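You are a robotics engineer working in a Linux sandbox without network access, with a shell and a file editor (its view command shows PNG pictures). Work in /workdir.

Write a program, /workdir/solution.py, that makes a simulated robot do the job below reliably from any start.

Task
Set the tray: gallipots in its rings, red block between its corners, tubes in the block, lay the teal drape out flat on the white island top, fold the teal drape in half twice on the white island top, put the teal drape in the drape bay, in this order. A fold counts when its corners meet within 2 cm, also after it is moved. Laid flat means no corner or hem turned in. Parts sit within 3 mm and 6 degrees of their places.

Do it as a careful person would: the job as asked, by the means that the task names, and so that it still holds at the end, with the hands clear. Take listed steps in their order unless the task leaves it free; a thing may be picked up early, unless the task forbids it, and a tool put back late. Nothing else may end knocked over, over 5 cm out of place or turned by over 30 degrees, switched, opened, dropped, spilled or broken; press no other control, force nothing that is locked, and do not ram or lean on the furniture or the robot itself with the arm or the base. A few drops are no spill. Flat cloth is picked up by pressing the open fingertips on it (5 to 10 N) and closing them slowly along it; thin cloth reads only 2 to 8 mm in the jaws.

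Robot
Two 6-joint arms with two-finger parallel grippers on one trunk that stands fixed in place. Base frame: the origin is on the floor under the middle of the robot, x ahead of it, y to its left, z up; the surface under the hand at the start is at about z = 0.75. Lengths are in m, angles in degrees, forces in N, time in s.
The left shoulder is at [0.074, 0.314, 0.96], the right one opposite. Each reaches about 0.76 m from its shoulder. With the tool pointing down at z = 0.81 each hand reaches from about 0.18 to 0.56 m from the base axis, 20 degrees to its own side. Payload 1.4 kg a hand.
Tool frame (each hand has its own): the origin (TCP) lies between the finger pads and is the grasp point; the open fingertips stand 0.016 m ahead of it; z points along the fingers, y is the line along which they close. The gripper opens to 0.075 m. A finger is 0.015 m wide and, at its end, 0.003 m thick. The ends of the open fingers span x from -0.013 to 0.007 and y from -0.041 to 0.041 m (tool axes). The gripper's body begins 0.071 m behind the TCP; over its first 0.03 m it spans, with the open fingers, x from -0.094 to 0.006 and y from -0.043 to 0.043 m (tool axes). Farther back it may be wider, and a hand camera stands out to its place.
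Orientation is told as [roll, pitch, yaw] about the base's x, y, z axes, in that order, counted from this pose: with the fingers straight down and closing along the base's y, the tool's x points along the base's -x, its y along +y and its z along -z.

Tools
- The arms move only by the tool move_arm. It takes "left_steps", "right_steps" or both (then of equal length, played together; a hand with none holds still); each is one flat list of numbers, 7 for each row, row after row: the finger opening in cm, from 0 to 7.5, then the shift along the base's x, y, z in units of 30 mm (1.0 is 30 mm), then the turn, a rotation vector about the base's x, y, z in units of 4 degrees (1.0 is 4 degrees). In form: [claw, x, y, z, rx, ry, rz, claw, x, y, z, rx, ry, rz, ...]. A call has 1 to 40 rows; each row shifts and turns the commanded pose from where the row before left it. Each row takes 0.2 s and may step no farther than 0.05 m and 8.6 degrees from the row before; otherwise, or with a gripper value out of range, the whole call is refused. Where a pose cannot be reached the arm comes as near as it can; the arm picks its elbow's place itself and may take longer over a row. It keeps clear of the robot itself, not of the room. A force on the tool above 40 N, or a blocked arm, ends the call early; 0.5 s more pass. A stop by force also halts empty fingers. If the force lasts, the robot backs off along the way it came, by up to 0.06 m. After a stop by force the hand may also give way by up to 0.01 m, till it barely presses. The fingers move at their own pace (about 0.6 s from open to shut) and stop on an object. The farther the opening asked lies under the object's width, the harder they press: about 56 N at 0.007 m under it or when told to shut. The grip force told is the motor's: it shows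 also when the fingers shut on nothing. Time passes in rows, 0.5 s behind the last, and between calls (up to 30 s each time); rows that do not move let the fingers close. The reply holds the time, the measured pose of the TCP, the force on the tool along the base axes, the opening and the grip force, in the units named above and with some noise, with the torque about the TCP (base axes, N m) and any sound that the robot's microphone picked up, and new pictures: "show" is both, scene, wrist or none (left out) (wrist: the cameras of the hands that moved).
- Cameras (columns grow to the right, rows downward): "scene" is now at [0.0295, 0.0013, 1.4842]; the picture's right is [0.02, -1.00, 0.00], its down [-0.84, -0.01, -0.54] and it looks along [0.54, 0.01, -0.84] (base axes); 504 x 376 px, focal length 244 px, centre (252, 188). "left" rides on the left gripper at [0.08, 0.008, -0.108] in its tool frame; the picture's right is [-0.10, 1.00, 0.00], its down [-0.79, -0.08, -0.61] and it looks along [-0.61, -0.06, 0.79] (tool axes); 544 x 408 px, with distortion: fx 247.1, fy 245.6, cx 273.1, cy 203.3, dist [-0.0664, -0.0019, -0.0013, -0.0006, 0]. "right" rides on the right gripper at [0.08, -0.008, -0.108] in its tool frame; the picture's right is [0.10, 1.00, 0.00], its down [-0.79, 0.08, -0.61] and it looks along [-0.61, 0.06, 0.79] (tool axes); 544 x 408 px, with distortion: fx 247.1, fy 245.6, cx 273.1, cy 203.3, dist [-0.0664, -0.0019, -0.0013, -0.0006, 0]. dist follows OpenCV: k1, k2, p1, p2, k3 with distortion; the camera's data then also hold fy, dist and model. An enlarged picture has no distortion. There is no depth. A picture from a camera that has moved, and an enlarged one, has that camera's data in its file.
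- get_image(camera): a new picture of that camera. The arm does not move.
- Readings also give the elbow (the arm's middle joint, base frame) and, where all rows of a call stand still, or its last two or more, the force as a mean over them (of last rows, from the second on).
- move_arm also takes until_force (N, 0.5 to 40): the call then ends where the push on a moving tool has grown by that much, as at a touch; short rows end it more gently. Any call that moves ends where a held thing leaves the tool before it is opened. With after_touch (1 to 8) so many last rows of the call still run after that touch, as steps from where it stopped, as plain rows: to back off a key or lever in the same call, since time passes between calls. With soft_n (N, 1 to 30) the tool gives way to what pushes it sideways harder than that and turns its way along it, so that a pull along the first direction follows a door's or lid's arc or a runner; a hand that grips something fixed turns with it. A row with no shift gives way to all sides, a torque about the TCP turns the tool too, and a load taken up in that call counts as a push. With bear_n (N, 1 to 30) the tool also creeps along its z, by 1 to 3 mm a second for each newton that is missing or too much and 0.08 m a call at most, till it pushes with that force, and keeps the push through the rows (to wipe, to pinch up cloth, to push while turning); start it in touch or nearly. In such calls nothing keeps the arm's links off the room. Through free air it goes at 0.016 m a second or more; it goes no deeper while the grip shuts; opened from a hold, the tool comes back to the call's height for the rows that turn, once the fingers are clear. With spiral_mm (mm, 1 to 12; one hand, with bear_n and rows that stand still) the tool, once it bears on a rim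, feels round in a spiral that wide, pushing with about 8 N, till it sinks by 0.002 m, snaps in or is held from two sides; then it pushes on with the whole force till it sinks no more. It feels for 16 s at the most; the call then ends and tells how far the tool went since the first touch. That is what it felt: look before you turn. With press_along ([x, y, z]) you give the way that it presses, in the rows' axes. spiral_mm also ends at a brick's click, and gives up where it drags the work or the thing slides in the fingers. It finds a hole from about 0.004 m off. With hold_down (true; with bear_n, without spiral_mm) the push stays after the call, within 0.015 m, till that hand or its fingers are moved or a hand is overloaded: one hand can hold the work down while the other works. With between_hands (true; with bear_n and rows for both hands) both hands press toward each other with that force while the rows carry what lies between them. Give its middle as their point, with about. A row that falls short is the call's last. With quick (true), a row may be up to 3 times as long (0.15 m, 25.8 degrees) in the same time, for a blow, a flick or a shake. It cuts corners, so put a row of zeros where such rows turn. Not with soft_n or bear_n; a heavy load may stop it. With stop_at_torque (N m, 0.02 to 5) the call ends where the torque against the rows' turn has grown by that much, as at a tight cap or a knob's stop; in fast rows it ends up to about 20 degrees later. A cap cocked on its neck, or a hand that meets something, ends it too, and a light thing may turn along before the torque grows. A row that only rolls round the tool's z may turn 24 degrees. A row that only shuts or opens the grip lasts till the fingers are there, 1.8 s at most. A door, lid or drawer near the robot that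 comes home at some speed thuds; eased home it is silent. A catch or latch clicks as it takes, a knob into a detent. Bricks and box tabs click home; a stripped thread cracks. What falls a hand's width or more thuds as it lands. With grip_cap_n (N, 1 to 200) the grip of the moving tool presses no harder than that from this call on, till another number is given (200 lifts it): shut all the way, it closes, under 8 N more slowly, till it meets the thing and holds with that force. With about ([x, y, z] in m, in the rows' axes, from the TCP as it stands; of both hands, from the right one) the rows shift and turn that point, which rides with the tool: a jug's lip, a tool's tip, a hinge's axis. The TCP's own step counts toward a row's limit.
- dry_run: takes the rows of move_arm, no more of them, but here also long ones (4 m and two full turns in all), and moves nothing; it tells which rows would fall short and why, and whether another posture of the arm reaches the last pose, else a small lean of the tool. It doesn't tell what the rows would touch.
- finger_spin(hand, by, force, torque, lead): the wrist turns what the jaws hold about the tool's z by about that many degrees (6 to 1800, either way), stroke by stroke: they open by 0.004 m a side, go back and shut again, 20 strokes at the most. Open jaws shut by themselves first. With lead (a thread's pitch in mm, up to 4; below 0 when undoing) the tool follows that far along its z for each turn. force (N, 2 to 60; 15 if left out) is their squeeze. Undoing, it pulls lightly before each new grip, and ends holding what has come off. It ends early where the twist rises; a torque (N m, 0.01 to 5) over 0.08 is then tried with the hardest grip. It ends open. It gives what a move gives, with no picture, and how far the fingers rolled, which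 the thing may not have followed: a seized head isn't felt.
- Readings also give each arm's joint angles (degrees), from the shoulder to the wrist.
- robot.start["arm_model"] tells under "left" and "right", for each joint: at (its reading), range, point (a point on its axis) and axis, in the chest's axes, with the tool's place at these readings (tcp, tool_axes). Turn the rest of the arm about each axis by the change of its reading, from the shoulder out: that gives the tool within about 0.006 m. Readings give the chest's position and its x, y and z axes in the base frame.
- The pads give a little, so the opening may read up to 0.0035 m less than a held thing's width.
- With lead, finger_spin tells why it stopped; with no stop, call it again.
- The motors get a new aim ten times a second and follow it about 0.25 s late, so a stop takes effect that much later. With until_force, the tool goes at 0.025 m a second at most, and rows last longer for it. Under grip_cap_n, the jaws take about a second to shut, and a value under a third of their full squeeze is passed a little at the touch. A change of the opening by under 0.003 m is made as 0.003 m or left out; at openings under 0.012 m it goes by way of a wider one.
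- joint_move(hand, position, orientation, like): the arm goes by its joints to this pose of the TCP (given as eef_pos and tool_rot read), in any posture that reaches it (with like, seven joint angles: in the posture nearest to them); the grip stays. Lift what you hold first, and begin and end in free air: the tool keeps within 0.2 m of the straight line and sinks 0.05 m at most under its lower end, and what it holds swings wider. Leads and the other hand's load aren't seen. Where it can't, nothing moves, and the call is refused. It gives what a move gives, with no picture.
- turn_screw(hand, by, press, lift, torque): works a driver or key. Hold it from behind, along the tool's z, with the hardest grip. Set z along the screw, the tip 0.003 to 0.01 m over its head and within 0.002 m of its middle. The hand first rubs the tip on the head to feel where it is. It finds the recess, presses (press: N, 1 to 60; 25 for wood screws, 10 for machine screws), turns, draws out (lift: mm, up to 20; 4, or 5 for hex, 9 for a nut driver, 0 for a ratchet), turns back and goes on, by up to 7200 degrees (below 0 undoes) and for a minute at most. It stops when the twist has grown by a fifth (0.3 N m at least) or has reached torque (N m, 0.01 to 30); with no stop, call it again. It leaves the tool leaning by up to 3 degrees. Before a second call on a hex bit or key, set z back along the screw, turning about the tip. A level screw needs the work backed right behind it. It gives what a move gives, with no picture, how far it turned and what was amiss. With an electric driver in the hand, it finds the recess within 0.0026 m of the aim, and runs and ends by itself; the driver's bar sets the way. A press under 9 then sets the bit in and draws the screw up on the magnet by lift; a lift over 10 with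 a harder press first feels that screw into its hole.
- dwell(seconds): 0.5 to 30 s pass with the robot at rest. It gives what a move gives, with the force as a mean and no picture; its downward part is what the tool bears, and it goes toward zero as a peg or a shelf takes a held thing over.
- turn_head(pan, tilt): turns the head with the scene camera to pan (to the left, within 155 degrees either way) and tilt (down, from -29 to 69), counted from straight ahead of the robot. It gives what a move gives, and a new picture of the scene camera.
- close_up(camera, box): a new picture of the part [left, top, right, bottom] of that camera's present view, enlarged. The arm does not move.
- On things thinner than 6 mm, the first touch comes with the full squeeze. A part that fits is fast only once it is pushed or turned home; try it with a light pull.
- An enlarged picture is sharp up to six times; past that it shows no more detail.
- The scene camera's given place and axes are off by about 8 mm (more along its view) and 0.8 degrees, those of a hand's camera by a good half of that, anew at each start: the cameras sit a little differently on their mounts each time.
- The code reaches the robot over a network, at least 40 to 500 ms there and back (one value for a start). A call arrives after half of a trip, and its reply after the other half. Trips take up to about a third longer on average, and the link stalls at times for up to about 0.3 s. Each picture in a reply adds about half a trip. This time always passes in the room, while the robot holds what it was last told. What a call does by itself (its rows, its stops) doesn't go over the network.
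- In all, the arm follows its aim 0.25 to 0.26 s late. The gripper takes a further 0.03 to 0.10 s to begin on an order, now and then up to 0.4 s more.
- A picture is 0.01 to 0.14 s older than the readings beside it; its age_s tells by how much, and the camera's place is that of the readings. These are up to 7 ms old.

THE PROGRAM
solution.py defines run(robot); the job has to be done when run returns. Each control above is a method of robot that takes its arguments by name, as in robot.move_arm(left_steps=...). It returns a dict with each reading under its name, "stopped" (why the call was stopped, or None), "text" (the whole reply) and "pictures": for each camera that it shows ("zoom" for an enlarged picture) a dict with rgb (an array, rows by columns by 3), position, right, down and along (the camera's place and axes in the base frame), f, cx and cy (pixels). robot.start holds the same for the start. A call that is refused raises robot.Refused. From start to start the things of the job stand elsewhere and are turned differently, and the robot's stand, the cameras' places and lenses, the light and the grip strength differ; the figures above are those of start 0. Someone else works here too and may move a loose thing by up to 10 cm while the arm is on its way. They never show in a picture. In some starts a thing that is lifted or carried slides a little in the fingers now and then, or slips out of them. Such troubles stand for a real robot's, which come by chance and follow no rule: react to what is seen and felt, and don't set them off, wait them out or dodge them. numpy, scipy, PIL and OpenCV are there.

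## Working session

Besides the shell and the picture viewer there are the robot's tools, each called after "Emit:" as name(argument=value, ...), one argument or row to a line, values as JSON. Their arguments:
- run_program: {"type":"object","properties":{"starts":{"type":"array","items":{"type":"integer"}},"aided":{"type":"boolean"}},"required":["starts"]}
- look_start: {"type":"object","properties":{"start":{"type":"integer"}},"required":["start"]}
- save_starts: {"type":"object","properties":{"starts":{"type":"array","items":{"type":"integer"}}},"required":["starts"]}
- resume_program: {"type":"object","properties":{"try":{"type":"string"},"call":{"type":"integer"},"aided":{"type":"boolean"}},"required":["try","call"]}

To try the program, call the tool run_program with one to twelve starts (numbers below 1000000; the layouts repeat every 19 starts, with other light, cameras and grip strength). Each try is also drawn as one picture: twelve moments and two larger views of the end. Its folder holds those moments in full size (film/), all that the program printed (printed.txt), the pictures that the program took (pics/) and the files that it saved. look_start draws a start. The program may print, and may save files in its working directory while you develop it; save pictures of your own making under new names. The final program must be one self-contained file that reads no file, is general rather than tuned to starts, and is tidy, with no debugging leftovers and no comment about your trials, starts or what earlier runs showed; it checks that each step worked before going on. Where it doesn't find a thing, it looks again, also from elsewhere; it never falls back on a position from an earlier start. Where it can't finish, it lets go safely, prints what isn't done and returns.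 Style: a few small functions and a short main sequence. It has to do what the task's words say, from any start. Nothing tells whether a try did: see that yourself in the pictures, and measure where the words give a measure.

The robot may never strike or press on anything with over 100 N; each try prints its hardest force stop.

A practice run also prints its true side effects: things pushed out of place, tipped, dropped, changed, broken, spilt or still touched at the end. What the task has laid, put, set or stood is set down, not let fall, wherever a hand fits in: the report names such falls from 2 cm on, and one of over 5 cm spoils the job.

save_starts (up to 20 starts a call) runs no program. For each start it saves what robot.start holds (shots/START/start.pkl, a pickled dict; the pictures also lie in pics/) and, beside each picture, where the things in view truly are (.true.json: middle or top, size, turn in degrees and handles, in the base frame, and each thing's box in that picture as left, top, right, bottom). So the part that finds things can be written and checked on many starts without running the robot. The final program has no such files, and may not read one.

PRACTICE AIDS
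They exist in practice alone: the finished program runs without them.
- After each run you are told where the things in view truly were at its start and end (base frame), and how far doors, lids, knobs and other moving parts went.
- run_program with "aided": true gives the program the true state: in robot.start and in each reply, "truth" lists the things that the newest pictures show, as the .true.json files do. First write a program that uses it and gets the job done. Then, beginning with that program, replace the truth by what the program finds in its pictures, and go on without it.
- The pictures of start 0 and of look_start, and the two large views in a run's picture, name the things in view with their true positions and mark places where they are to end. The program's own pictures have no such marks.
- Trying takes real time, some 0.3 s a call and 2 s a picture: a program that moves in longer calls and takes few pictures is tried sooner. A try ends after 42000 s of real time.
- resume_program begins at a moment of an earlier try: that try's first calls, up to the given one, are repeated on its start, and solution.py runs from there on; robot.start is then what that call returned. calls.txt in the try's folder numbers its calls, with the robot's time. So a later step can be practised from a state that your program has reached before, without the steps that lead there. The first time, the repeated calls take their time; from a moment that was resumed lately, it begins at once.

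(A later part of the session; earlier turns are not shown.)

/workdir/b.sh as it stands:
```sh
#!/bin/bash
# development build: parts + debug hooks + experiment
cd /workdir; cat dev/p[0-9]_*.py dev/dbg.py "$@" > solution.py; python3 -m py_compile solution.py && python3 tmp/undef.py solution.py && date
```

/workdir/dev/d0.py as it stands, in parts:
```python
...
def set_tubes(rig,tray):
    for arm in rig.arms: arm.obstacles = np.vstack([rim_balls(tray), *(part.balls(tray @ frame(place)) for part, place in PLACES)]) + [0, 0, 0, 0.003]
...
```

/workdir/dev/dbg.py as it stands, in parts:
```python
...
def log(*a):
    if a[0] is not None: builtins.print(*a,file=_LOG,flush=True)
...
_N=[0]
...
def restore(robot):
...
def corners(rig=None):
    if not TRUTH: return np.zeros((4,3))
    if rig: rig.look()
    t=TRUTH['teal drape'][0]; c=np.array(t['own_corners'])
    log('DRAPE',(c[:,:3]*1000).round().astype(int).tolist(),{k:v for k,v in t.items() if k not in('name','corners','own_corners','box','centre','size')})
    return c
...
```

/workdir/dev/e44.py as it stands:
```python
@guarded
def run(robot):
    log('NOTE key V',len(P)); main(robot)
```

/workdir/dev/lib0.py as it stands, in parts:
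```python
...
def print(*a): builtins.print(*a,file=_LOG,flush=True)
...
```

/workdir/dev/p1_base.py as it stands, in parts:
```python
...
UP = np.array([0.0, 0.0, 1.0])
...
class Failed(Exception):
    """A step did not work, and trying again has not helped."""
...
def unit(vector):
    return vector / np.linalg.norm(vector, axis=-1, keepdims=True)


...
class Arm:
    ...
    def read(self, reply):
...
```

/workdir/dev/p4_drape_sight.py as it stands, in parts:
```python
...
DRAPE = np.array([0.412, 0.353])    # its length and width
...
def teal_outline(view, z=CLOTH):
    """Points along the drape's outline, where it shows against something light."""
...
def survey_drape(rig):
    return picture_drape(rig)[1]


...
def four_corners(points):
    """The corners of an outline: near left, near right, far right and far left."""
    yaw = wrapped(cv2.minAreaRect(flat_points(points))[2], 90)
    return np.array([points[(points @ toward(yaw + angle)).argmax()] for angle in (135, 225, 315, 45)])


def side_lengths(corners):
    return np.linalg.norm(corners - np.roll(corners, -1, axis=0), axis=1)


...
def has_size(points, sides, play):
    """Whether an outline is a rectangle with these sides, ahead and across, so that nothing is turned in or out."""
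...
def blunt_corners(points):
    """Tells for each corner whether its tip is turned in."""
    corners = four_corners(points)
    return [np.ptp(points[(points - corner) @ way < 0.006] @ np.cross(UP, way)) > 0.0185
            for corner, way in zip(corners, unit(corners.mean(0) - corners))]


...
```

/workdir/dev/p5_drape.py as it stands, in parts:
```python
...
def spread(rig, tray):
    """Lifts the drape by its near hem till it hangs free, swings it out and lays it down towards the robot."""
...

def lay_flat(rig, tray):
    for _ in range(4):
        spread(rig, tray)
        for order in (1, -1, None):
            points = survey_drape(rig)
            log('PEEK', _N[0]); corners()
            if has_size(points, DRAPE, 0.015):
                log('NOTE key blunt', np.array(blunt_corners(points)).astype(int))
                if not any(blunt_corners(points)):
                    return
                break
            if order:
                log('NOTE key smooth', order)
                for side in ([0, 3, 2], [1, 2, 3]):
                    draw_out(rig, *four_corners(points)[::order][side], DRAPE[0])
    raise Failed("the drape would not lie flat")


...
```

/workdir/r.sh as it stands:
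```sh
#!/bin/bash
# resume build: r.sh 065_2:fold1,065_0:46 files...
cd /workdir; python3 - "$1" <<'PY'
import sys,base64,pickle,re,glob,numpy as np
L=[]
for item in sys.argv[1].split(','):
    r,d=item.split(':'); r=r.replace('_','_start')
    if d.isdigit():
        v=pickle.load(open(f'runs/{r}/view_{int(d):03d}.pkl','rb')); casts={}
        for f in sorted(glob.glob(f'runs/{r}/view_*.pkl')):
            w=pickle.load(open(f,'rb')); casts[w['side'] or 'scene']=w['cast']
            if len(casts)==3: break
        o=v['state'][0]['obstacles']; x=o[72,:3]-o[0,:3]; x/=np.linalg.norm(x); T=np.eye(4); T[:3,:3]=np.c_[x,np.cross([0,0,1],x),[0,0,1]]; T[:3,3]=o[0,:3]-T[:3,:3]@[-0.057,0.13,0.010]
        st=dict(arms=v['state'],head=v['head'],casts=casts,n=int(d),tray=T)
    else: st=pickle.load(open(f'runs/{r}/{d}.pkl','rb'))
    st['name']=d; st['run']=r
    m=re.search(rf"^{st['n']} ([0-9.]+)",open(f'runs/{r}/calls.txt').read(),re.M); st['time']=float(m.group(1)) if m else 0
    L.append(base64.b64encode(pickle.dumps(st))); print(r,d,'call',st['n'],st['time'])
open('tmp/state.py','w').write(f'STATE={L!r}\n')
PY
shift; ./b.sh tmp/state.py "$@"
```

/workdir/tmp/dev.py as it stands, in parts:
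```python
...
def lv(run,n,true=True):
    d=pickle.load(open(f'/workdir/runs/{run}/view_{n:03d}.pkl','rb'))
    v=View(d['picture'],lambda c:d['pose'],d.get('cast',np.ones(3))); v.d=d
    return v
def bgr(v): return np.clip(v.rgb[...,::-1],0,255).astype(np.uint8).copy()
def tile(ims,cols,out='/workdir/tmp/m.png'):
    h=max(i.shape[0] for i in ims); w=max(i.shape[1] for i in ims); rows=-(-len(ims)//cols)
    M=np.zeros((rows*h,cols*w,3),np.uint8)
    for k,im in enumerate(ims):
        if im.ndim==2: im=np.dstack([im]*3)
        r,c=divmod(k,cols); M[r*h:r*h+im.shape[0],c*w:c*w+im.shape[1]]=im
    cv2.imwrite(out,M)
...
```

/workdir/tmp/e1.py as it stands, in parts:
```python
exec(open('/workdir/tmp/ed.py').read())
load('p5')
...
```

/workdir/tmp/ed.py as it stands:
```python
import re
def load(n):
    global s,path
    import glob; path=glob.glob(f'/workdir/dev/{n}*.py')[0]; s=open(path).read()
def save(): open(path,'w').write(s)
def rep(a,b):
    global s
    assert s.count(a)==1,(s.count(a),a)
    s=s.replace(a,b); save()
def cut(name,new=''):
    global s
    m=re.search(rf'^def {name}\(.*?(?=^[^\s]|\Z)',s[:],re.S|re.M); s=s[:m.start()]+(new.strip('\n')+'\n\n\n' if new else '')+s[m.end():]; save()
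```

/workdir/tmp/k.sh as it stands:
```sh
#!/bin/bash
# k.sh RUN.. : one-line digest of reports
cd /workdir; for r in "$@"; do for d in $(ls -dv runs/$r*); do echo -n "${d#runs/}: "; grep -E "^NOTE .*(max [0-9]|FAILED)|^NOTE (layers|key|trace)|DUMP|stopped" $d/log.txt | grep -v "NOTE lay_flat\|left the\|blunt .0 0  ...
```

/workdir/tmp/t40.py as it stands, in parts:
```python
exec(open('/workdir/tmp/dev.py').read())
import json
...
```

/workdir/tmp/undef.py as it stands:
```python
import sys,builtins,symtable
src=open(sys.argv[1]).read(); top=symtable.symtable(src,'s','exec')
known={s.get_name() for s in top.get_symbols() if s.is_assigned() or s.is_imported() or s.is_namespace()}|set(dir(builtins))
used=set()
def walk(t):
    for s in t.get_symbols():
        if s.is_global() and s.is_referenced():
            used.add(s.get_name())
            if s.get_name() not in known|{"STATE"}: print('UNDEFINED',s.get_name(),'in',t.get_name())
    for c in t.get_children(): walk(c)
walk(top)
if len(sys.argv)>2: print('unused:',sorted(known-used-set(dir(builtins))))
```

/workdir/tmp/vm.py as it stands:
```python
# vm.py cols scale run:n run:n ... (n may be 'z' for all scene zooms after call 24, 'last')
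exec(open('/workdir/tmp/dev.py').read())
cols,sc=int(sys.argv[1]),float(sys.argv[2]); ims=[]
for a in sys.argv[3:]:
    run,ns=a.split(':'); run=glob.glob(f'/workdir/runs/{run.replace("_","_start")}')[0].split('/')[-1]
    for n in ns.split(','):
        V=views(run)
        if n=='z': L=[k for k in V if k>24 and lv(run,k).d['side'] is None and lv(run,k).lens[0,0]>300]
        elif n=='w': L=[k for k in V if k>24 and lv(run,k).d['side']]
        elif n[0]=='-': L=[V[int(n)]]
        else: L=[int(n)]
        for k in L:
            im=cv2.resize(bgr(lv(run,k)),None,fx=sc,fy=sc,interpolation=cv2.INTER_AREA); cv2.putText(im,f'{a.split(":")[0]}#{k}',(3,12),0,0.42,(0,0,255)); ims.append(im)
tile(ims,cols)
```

View /workdir/tmp/m.png

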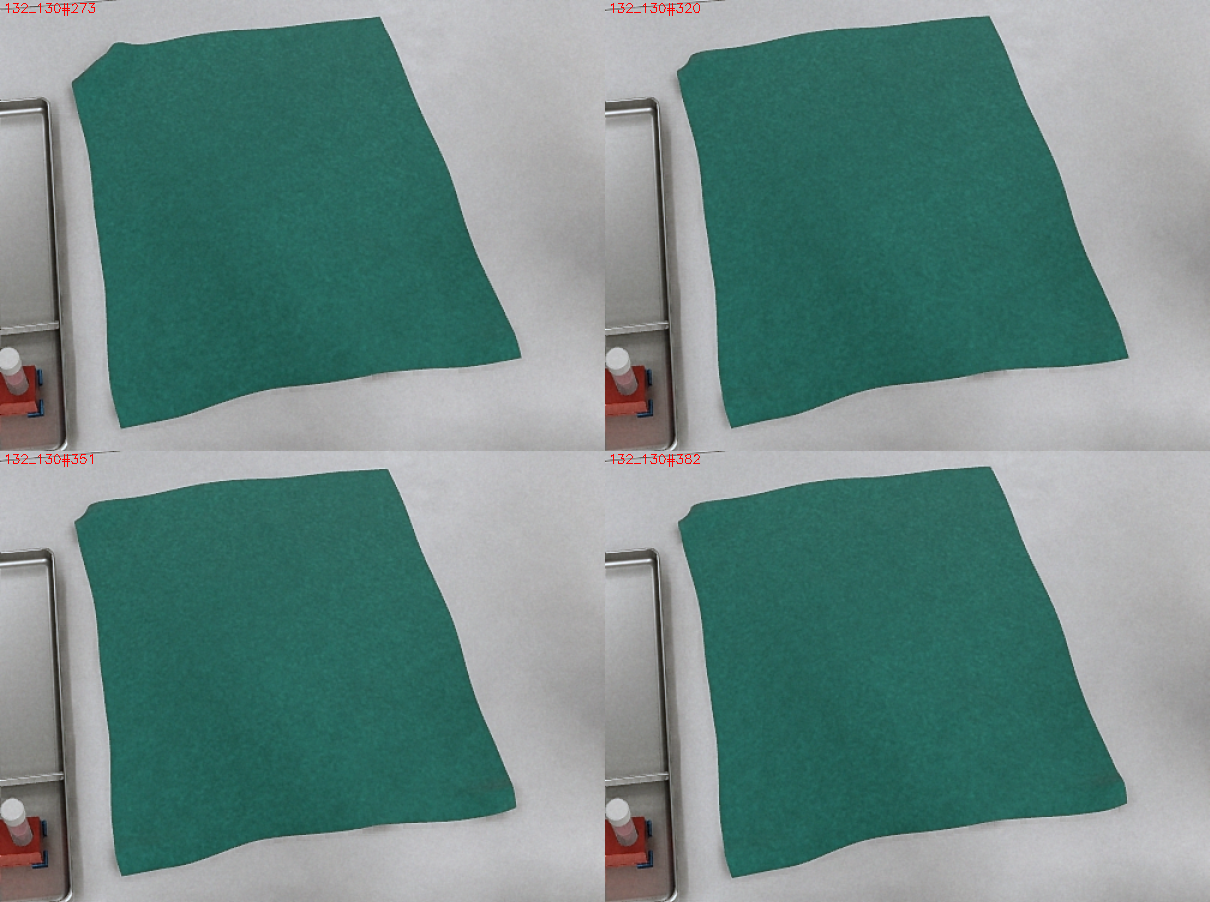

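```bash
cd /workdir && for r in runs/132_*; do echo $r $(awk '/DUMP set_tray/{f=1} f&&/key obstacle/{printf "%s%s@%s ",$4,$5,$6} f&&/DUMP/{printf "[%s] ",$2}' $r/log.txt); done; sed -n 490,512p runs/132_start130/log.txt | cut -c1-170
cat > dev/e48.py <<'E'
@guarded
def run(robot):
    rig,st=restore(robot); tray=st['tray']; set_tubes(rig,tray); corners(rig)
    spread(rig,tray); p=survey_drape(rig); log('PEEK',_N[0]); corners(); has_size(p,DRAPE,0.015); log('NOTE key blunt',blunt_corners(p))
E
./r.sh 132_130:273 dev/d0.py dev/e48.py
```

```text
runs/132_start126 [set_tray] [lay_flat] l-0.01@319 l-0.014@320 [fold_once] [turned] [fold_again] [stow]
runs/132_start127 [set_tray] [lay_flat] l-0.006@275 [fold_once] [turned] [fold_again] [stow]
runs/132_start128
runs/132_start129 [set_tray] [lay_flat] l-0.021@259 l-0.02@261 l-0.026@262 [fold_once] [turned] l-0.005@353 [fold_again] [stow]
runs/132_start130 [set_tray] l-0.009@295 l-0.007@297 l-0.009@299 l-0.017@300 l-0.002@330 l-0.015@331 l-0.004@361 l-0.016@362
runs/132_start131 [set_tray] [lay_flat] l-0.005@257 l-0.013@258 [fold_once] [turned] [fold_again] [stow]
runs/132_start132 [set_tray] [lay_flat] l-0.008@321 [fold_once] [turned] [fold_again] [stow]
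runs/132_start133 [set_tray] [lay_flat] l0.002@249 l-0.011@250 [fold_once] [turned] [fold_again] [stow]
runs/132_start134 [set_tray] [lay_flat] l-0.006@248 l-0.017@249 [fold_once] [turned] [fold_again] [stow]
runs/132_start135 [set_tray] [lay_flat] l-0.002@276 l-0.017@277 [fold_once] [turned] [fold_again] [stow]
runs/132_start136 [set_tray] [lay_flat] [fold_once] [turned] [fold_again] [stow]
runs/132_start137 [set_tray] [lay_flat] [fold_once] [turned] [fold_again] [stow]
NOTE size [  3.  -2.  -2. -31.] 39
#290 turn_head t=422.4 {'pan': -6, 'tilt': 58}
#291 close_up t=None {'camera': 'scene', 'box': [212, 144, 349, 246]}
#292 move_arm t=428.9 | l n=26 at [0.2953 0.0128 0.8361] err [ 1.1 -1.3 -0.1][-0.  -0.2  0.3 -0.7 -0.   0.2] F[-0.7  2.   0.1] w=0.044 g=0.1 
#293 get_image t=None {'camera': 'left'} taken
#294 move_arm t=430.5 | l n=3 at [0.2966 0.0172 0.7769] err [-1.9  2.3 -1.1][-0.1 -0.3  0.8 -0.4 -0.2 -0. ] F[ 0.  -1.6  2.3] w=0.044 g=0.0 
NOTE key obstacle l -0.009 295
#295 move_arm t=432.6 | l n=7 at [0.2949 0.0163 0.7615] err [-3.6  1.4 -4.3][ 0.3  0.8 -0.   0.2 -0.1  0. ] F[0.3 0.6 8.1] w=0.044 g=0.2 
NOTE press left 0.003 lean 0 off -0.0016 J3 95
#296 move_arm t=433.6 | l n=1 at [0.2967 0.0189 0.7721] err [-1.9  4.5 -5.6][-0.1  1.   0.   0.3  0.2 -0.1] F[-1.3 -0.1 -2.6] w=0.044 g=0.1 
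NOTE key obstacle l -0.007 297
#297 move_arm t=435.8 | l n=7 at [0.2947 0.0141 0.7641] err [-3.8 -0.3 -1.8][ 0.3  0.1  0.3 -0.1 -0.5  0.2] F[ 0.7 -0.7 11.4] w=0.044 g=0.0 
NOTE press left 0.0004 lean 0 off -0.0017 J3 95
#298 move_arm t=437.0 | l n=2 at [0.2983 0.0146 0.777 ] err [-1.1  0.3 -1. ][ 0.1 -0.   0.3 -0.2  0.  -0. ] F[ 0.9 -2.3 -2.5] w=0.044 g=0.0 
NOTE key obstacle l -0.009 299
#299 move_arm t=439.1 | l n=7 at [0.2973 0.0157 0.7644] err [-2.1  1.3 -1.5][ 0.   0.2  0.2  0.1 -0.2  0.2] F[-0.3 -0.3 10.8] w=0.044 g=0.0 
NOTE press left 0.0001 lean 0 off 0.001 J3 95
NOTE key obstacle l -0.017 300
#300 move_arm t=441.8 | l n=7 at [0.3091 0.0164 0.7649] err [-8.5 -0.2 -0.8][ 0.6  0.3 -0.1  1.2 -0.9  0.4] F[-4.1  0.6 10.1] w=0.0045 g=9.1 
#301 move_arm t=443.4 | l n=2 at [0.3176 0.0157 0.7779] err [-0.  -0.9 -0.1][-0.   0.1 -0.1 -0.  -0.3  0. ] F[ 0.6 -1.5 -1.6] w=0.0022 g=60.0 
NOTE scoop left 0.0022 taken 0.0375 reach 0.0134
#302 move_arm t=446.8 | r n=13 at [ 0.3062 -0.3102  0.8351] err [-0.5 -0.7 -1. ][-0.3  0.1  0.2 -0.2 -0.2 -0.3] F[ 1.1 -1.2  1.2] w=0.0447 g=0.2 
#303 get_image t=None {'camera': 'right'} taken
132_start130 273 call 273 384.4
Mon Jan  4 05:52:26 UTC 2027
```

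Emit:
resume_program(
  try="132_start130",
  call=273,
  aided=true,
)

```text
start 130: the program ran to its end; ended at 448 s after 34 calls; force stops 0; side effects: none; picture: runs/136_start130/film.png
truly, at the start (base frame, m): steel gallipot middle [0.262, 0.363, 0.765], turned -61.0 degrees; steel gallipot middle [0.371, 0.385, 0.765], turned -90.0 degrees; red tube block middle [0.444, 0.384, 0.764], turned -98.0 degrees; flushing tube middle [0.533, 0.353, 0.794], turned -83.0 degrees; flushing tube middle [0.577, 0.358, 0.794], turned -83.0 degrees; teal drape middle [0.407, -0.274, 0.756], its own corners [[0.333, -0.114, 0.751], [0.246, -0.456, 0.751], [0.464, -0.411, 0.751], [0.549, -0.084, 0.751]], 48% lying open; white island top top [0.475, -0.165, 0.75], turned -90.0 degrees; drape bay top [0.486, 0.18, 0.754], turned -90.0 degrees; transfer tray middle [0.428, 0.18, 0.76], turned -90.0 degrees; island labels drawer middle [0.36, 0.115, 0.617], slid to 0.0 (shut 0.0, open 0.361); white tube stand middle [0.555, 0.356, 0.763], turned -83.0 degrees
truly, at the end (base frame, m): steel gallipot middle [0.299, 0.198, 0.769], turned -76.0 degrees; steel gallipot middle [0.299, 0.268, 0.77], turned -105.0 degrees; red tube block middle [0.3, 0.104, 0.768], turned -91.0 degrees; flushing tube middle [0.3, 0.089, 0.799], turned -139.0 degrees; flushing tube middle [0.3, 0.121, 0.799], turned -140.0 degrees; teal drape middle [0.487, -0.159, 0.751], its own corners [[0.264, 0.008, 0.751], [0.287, -0.345, 0.751], [0.701, -0.322, 0.751], [0.676, 0.034, 0.751]], 100% lying open; white island top top [0.475, -0.165, 0.75], turned -90.0 degrees; drape bay top [0.486, 0.18, 0.754], turned -90.0 degrees; island denuding drawer middle [0.36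, -0.495, 0.617], slid to 0.0 (shut 0.0, open 0.361); yellow carry incubator lid middle [0.329, -0.905, 0.913], turned to -0.0 degrees (shut 0.0, open 95.0); yellow carry incubator middle [0.34, -0.905, 0.838], turned 90.0 degrees
truly, parts that move: island labels drawer slides from 0 (shut) to 361 (open) mm: 0 at the start, 0 to 0 on the way, 0 at the end; island denuding drawer slides from 0 (shut) to 361 (open) mm: 0 at the start, 0 to 0 on the way, 0 at the end; yellow carry incubator lid turns from 0 (shut) to 95 (open) degrees: -0 at the start, -0 to -0 on the way, -0 at the end; island tissue drawer slides from 0 (shut) to 361 (open) mm: 0 at the start, 0 to 0 on the way, 0 at the end; island fourth cable flap turns from 0 (shut) to 95 (open) degrees: -0 at the start, -0 to -0 on the way, -0 at the end; island blocks drawer slides from 0 (shut) to 361 (open) mm: 0 at the start, 0 to 0 on the way, 0 at the end
```

```bash
cd /workdir && grep "NOTE\|PEEK" runs/136_start130/log.txt; sed -n '/DUMP lay_flat/,/#264/p' runs/132_start129/log.txt | cut -c1-170 | tail -16; python3 tmp/vm.py 2 1.2 136_130:-1 132_129:257
```

```text
NOTE key obstacle l -0.003 283
NOTE press left 0.0031 lean 0 off 0.0002 J3 90
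NOTE key obstacle l -0.016 284
NOTE scoop left 0.0022 taken 0.0367 reach 0.012
NOTE press right 0.0007 lean 0 off -0.0015 J3 144
NOTE press right -0.0001 lean 0 off -0.0008 J3 144
NOTE scoop right 0.0022 taken 0.0357 reach 0.0151
NOTE key hang [417, 420] C [35, -9, 44] D [2, -13, 63]
PEEKH 297
NOTE release [([305, -7, 778], 'took', [37, 12], 'z', [0.5, 0.0, -0.87], 'y', [0.87, 0.0, 0.5]), ([305, -340, 778], 'took', [36, 15], 'z', [0.5, -0.0, -0.87], 'y', [0.87, -0.0, 0.5])]
PEEK 307
NOTE size [-2.  2.  3.  2.] 12
NOTE key blunt [np.False_, np.False_, np.False_, np.False_]
NOTE scoop right 0.0021 taken 0.0356 reach 0.0139
#256 move_arm t=447.4 | l n=26 at [ 0.278  -0.0983  0.8328] err [-3.2 -0.2 -3.1][ 0.  -0.2  1.1 -0.8 -0.8  0.5] F[-4.1  8.2 -0.9] w=0.0447 g=0.0 
#257 get_image t=None {'camera': 'left'} taken
#258 move_arm t=449.5 | l n=3 at [ 0.2809 -0.1003  0.7765] err [-2.5  0.8 -1.5][ 0.2  0.   0.3 -0.  -0.1  0.1] F[-1.7  4.4  1.2] w=0.0447 g=0.0 
NOTE key obstacle l -0.021 259
#259 move_arm t=451.8 | l n=7 at [ 0.2823 -0.0995  0.7604] err [-1.1  1.5 -5.8][ 0.1  0.7  0.1 -0.2  0.1 -0.1] F[ 0.4 -1.4  8.9] w=0.0447 g=0.0 
NOTE press left 0.0041 lean 0 off 0.0011 J3 57
#260 move_arm t=453.1 | l n=2 at [ 0.282  -0.0974  0.7726] err [-0.7  4.5 -5.7][-0.1  0.6  0.3  0.2  0.3  0. ] F[-0.7  1.4 -2.9] w=0.0447 g=0.0 
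NOTE key obstacle l -0.02 261
#261 move_arm t=455.4 | l n=7 at [ 0.2831 -0.1036  0.7639] err [ 0.3 -1.8 -2.1][ 0.   0.3 -0.1 -0.5 -0.1 -0.2] F[ 1.3 -5.6 12. ] w=0.0447 g=0.0 
NOTE press left 0.0006 lean 0 off 0.002 J3 56
NOTE key obstacle l -0.026 262
#262 move_arm t=458.2 | l n=7 at [ 0.2953 -0.1018  0.7646] err [-8.5  1.8 -1.7][ 0.7  0.2  0.2  1.  -0.2  0.1] F[-4.7  3.7 10.1] w=0.0052 g=9.6 
#263 move_arm t=459.7 | l n=3 at [ 0.3061 -0.1058  0.7797] err [ 2.5 -2.2  1.8][-0.1  0.5 -1.5  0.6  0.2 -0.2] F[-1.6  3.  -1.3] w=0.0023 g=55.9 
NOTE scoop left 0.0023 taken 0.0385 reach 0.0166
#264 move_arm t=464.1 | l n=16 at [ 0.2817 -0.1054  0.9159] err [ 3.1 -0.3 -0.9][-0.4  0.6 -0.8  0.2 -0.   0.2] F[ 0.5 -0.7  2.1] w=0.0023 g=56.0 | r n=16 at [ 0.2804 -0.
```

View /workdir/tmp/m.png

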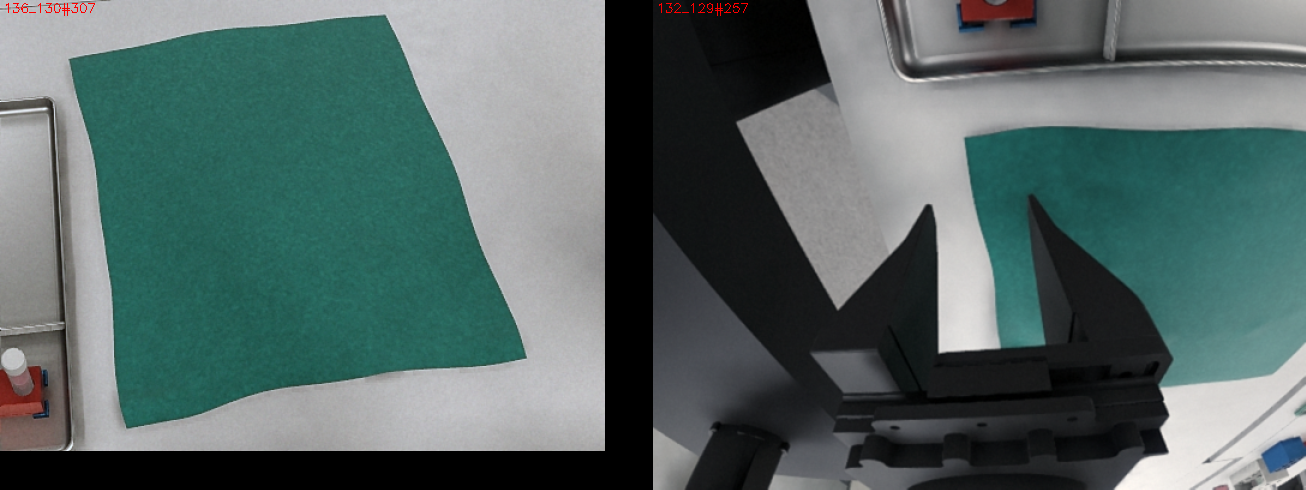

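```bash
cd /workdir && cat > tmp/t41.py <<'E'
exec(open('/workdir/tmp/dev.py').read())
import re
def log(*a): pass
ims=[]
for f in sorted(glob.glob('/workdir/runs/*/log.txt')):
    run=f.split('/')[-2]
    if int(run[:3])<90: continue
    t=open(f).read().split('\n')
    for i,l in enumerate(t):
        if 'smooth 1' in l:
            n=[int(x.split()[1]) for x in t[:i] if x.startswith('PEEK ')][-1:]
            if not n: continue
            try: v=lv(run,n[0])
            except FileNotFoundError: continue
            p=teal_outline(v); c=four_corners(p)
            w=[np.ptp(p[(p-k)@u<0.006]@np.cross(UP,u)) for k,u in zip(c,unit(c.mean(0)-c))]
            nxt=[x for x in t[i:] if 'NOTE size' in x][:1]
            print(run,n,((side_lengths(c)-np.tile(DRAPE[::-1],2))*1000).round(),(np.array(w)*1000).round(),nxt)
            im=cv2.resize(bgr(v),None,fx=.6,fy=.6,interpolation=cv2.INTER_AREA); cv2.putText(im,f'{run}#{n[0]}',(3,12),0,0.42,(0,0,255)); ims.append(im)
tile(ims,5)
E
python3 tmp/t41.py
```

```text
093_start14 [59] [  1.   0.  -3. -34.] [12. 16. 13. 33.] ['NOTE size [  3.  -2.  -1. -36.] 32']
093_start14 [105] [  2.  -1.  -3. -14.] [13. 14. 14. 34.] ['NOTE size [ 4. -4. -2. -7.] 16']
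093_start5 [53] [  1.   1.   2. -31.] [13. 14. 12. 19.] ['NOTE size [  4.  -4.   1. -33.] 19']
093_start5 [99] [ -2.  -0.   1. -17.] [14. 15. 14. 13.] ['NOTE size [  1.  -3.   2. -30.] 18']
093_start5 [145] [ -2.  -1.   2. -17.] [14. 15. 14. 14.] ['NOTE size [  0.  -1.   1. -34.] 20']
093_start5 [197] [ -5. -30.   7. -16.] [15. 34. 16. 14.] ['NOTE size [ -9. -22.  12. -33.] 10']
096_start20 [89] [  3. -20.   3.   7.] [13. 20. 12. 13.] ['NOTE size [2. 3. 3. 4.] 10']
099_start25 [49] [-17. -28.  -1.   4.] [13. 35. 12. 13.] ['NOTE size [-17. -26.   1.   2.] 14']
099_start25 [93] [-22. -35.   2.   3.] [14. 46. 13. 11.] ['NOTE size [-19. -32.   3.   1.] 16']
099_start25 [137] [-14. -40.   1.   6.] [14. 41. 15. 13.] ['NOTE size [-16. -38.   3.   2.] 16']
099_start25 [182] [-10. -42.   1.   4.] [14. 45. 15. 14.] ['NOTE size [ -9. -44.   1.   2.] 19']
100_start38 [266] [ -1.   2.  -0. -31.] [14. 12. 12. 14.] ['NOTE size [ 0.  1. -5.  4.] 10']
100_start43 [250] [-13. -33.   1.   4.] [14. 35. 13. 13.] ['NOTE size [-21. -23.   1.  -1.] 17']
100_start43 [295] [ -8. -41.   3.   5.] [16. 44. 15. 13.] ['NOTE size [-11. -40.   4.   3.] 14']
100_start43 [340] [  9. -71.   3.   5.] [15. 41. 13. 14.] ['NOTE size [-12. -40.   2.   3.] 16']
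100_start43 [385] [-19. -44.   2.   6.] [14. 45. 16. 14.] ['NOTE size [-21. -33.   3.   3.] 20']
101_start65 [52] [-22. -19.   0.   8.] [11. 31. 13. 13.] ['NOTE size [-22. -19.   2.   6.] 17']
101_start65 [97] [ -3. -47.   2.   7.] [13. 46. 14. 14.] ['NOTE size [-23. -26.   3.   4.] 18']
101_start65 [142] [ -5. -44.   3.   7.] [12. 44. 15. 12.] ['NOTE size [ -8. -41.   4.   2.] 20']
101_start65 [187] [ 10. -71.   4.   6.] [13. 42. 15. 12.] ['NOTE size [-18. -36.   3.   2.] 19']
131_start123 [52] [  1.   2.   3. -33.] [12. 15. 13. 23.] ['NOTE size [  2.  -1.  -0. -32.] 26']
132_start130 [273] [ -0.   1.  -2. -29.] [13. 16. 13. 80.] ['NOTE size [  2.  -2.  -0. -32.] 35']
132_start130 [320] [ -2.   1. -15.   4.] [14. 14. 13. 41.] ['NOTE size [ -2.   1. -15.   4.] 15']
132_start130 [351] [ -6.  -4. -16.   2.] [16. 20. 15. 40.] ['NOTE size [ -5.  -4. -16.   2.] 15']
```

View /workdir/tmp/m.png

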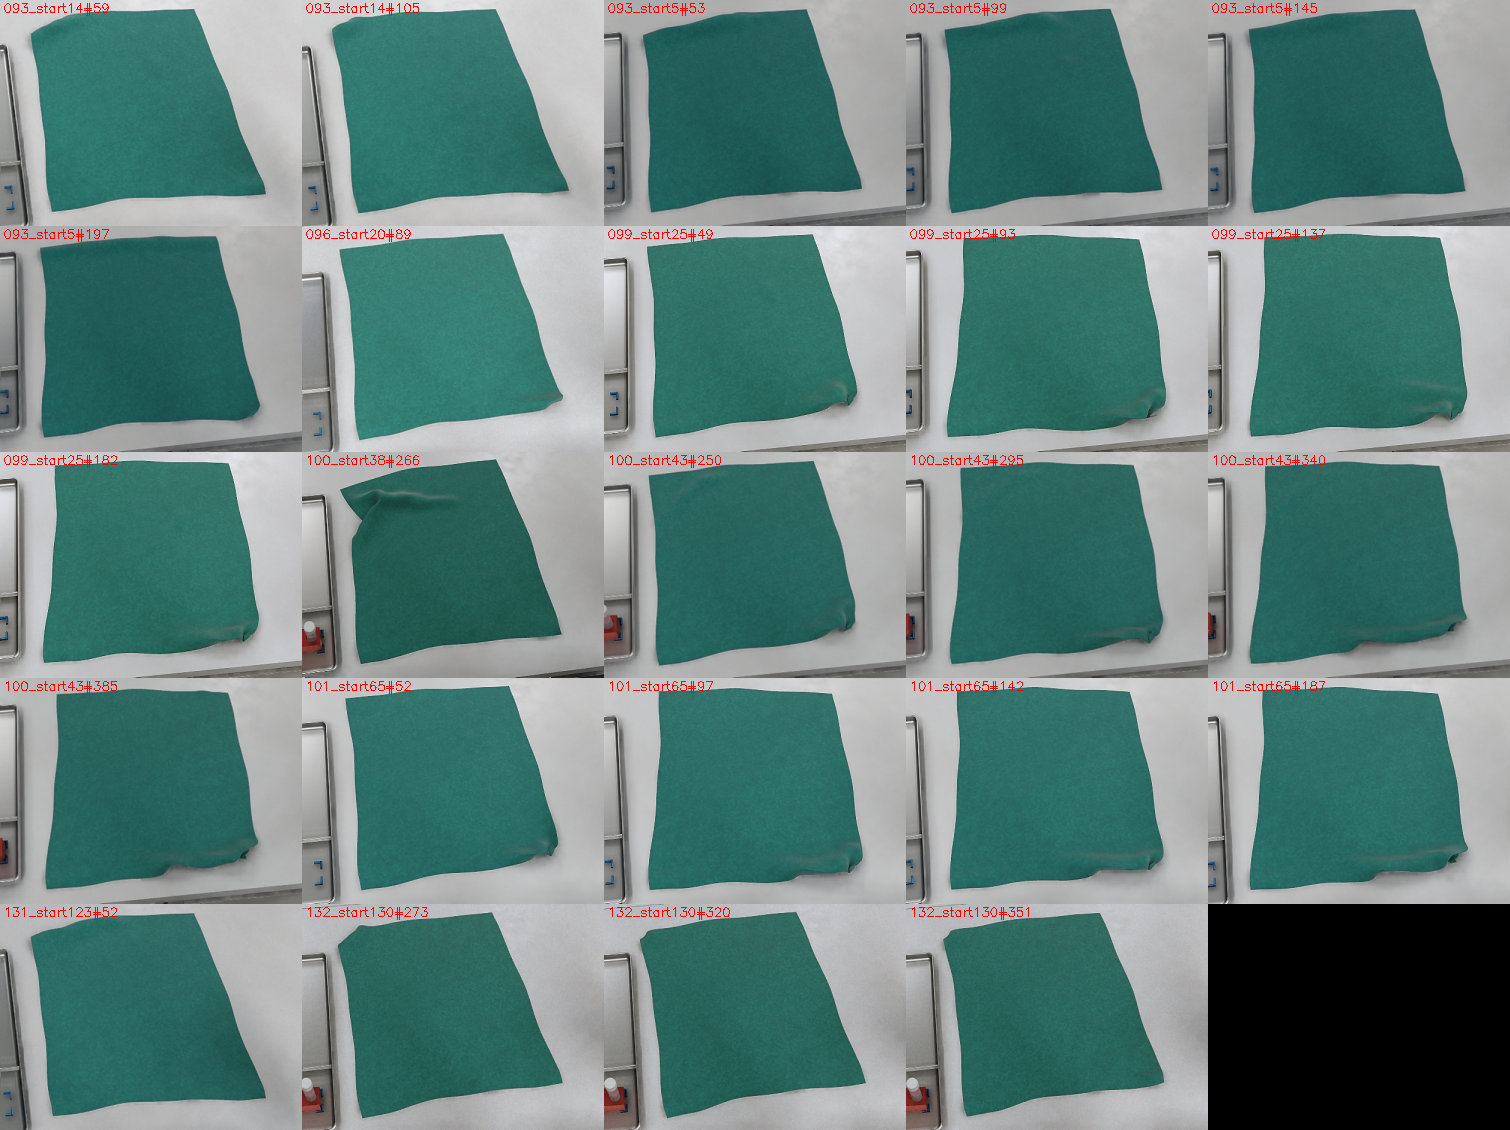

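```bash
cd /workdir && python3 - <<'E'
exec(open('tmp/ed.py').read())
load('p5')
cut('lay_flat','''
def lay_flat(rig, tray):
    for _ in range(4):
        spread(rig, tray)
        points = survey_drape(rig)
        log('PEEK', _N[0]); corners(); log('NOTE key blunt', np.array(blunt_corners(points)).astype(int))
        if has_size(points, DRAPE, 0.015) and not any(blunt_corners(points)):
            return
    raise Failed("the drape would not lie flat")
''')
E
grep -h "key draw" runs/1[23]*/log.txt | wc -l; grep  "key draw" runs/1[123]*/log.txt; cat tmp/kk.sh; cat tmp/t22.py; grep -h -B1 "key blunt" runs/1[23]*/log.txt | grep size | awk '{print $NF}' | sort -n | uniq -c
```

```text
7
runs/116_start110/log.txt:NOTE key draw 52
runs/127_start115/log.txt:NOTE key draw 13
runs/127_start116/log.txt:NOTE key draw 38
runs/131_start123/log.txt:NOTE key draw 33
runs/131_start123/log.txt:NOTE key draw 32
runs/132_start130/log.txt:NOTE key draw 29
runs/132_start130/log.txt:NOTE key draw 32
runs/132_start133/log.txt:NOTE key draw 12
#!/bin/bash
/workdir/tmp/k.sh "$@" | sed -E 's/trace [rl] \([0-9 ]*\) \[[-0-9 ]*\];//g; s/obstacle [lr] [-0-9. ]*;//g; s/hang [^;]*;//g; s/;[tg] \[[^;]*//g; s/trace in ([^;]*) \([0-9 ]*\)/\1/g; s/traced //g; s/ lean [0-9]*//g; s/gather l/G/g; s/0\.00//g; s/_start/_/'
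# statistics of the corner offsets in the packet's own frame, and best shifts
import sys,glob,re,numpy as np
np.set_printoptions(precision=1,suppress=True,linewidth=200)
R=[];N=[]
for r in sys.argv[1:]:
  for d in sorted(glob.glob(f'/workdir/runs/{r}*')):
    T=open(d+'/log.txt').read(); S={n:eval(v) for n,v in re.findall(r'NOTE (?:key )?(fold_again|p|b) (\[\[.*\]\]) max',T)}
    if len(S)==3: R.append([S['fold_again'],S['p'],S['b']]); N.append(d.split('/')[-1])
R=np.array(R,float); print(len(R))
for k,n in enumerate(('fold','press','bay')):
    X=R[:,k]; print(n,'A-D',np.median(X[:,0],0),X[:,0].std(0),'C-D',np.median(X[:,2],0),X[:,2].std(0),'B-C',np.median(X[:,1]-X[:,2],0),(X[:,1]-X[:,2]).std(0),'B-A',np.median(X[:,1]-X[:,0],0),(X[:,1]-X[:,0]).std(0))
def worst(s):
    X=R.copy(); X[:,:,0,:2]+=s[:2]; X[:,:,1,1]+=s[2]; X[:,:,1:,:2]+=s[3:5]; X=np.concatenate([X,0*X[:,:,:1]],2)
    D=np.linalg.norm(X[:,:,:,None]-X[:,:,None],axis=-1).max((2,3)); return np.maximum(D[:,:2].min(1),D[:,2])
from scipy.optimize import minimize
f=lambda s:np.mean(1/(1+np.exp(-(worst(s)-20)/3)))
o=minimize(f,np.zeros(5),method='Powell'); print(f(np.zeros(5)),np.sort(worst(np.zeros(5)))); print(o.x,o.fun,np.sort(worst(o.x)))
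rng=np.random.default_rng(0)
def sim(km=(1,1),kb=(1,1),ka=(1,1),stage=2,bx=None):
    X=R[:,stage]; a=X[:,0].copy(); b=X[:,1]-X[:,2]; m=(X[:,1]+X[:,2]-X[:,0])/2
    for v,k in ((a,ka),(b,kb),(m,km)):
        mu=np.median(v,0)[:2]; v[:,:2]=(v[:,:2]-mu)*k+([mu[0] if bx is None else bx,0] if v is b else 0)
    i,j,k=rng.integers(len(X),size=(3,20000)); a,b,m=a[i],b[j],m[k]
    C=np.stack([a/2,m+b/2,m-b/2,-a/2],1); D=np.linalg.norm(C[:,:,None]-C[:,None],axis=-1)
    return (D.max((1,2))<20).mean().round(2),(D[:,[0,1,2,3],[1,2,3,0]].max(1)<20).mean().round(2)
X=R[:,2]; m=(X[:,1]+X[:,2]-X[:,0])/2; X=R[:,0]; m0=(X[:,1]+X[:,2]-X[:,0])/2; print('m',np.median(m0,0),m0.std(0),np.median(m,0),m.std(0))
for n,k in dict(base={},nostow=dict(stage=0),my=dict(km=(1,.5)),mx=dict(km=(.5,1)),m=dict(km=(.5,.5)),by=dict(kb=(1,.5)),bx=dict(bx=3),a=dict(ka=(.5,.5)),mb=dict(km=(.5,.5),kb=(1,.5)),mbx=dict(km=(.5,.5),bx=3)).items(): print(n,sim(**k))
for n,x,y in zip(N,m0,m): print(n[:3],n[9:],x[:2],y[:2],end=' | ')
      2 9
     10 10
     17 11
      6 12
      1 14
```

```bash
cd /workdir && ./b.sh dev/d0.py dev/e44.py
```

```text
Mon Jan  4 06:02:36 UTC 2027
```

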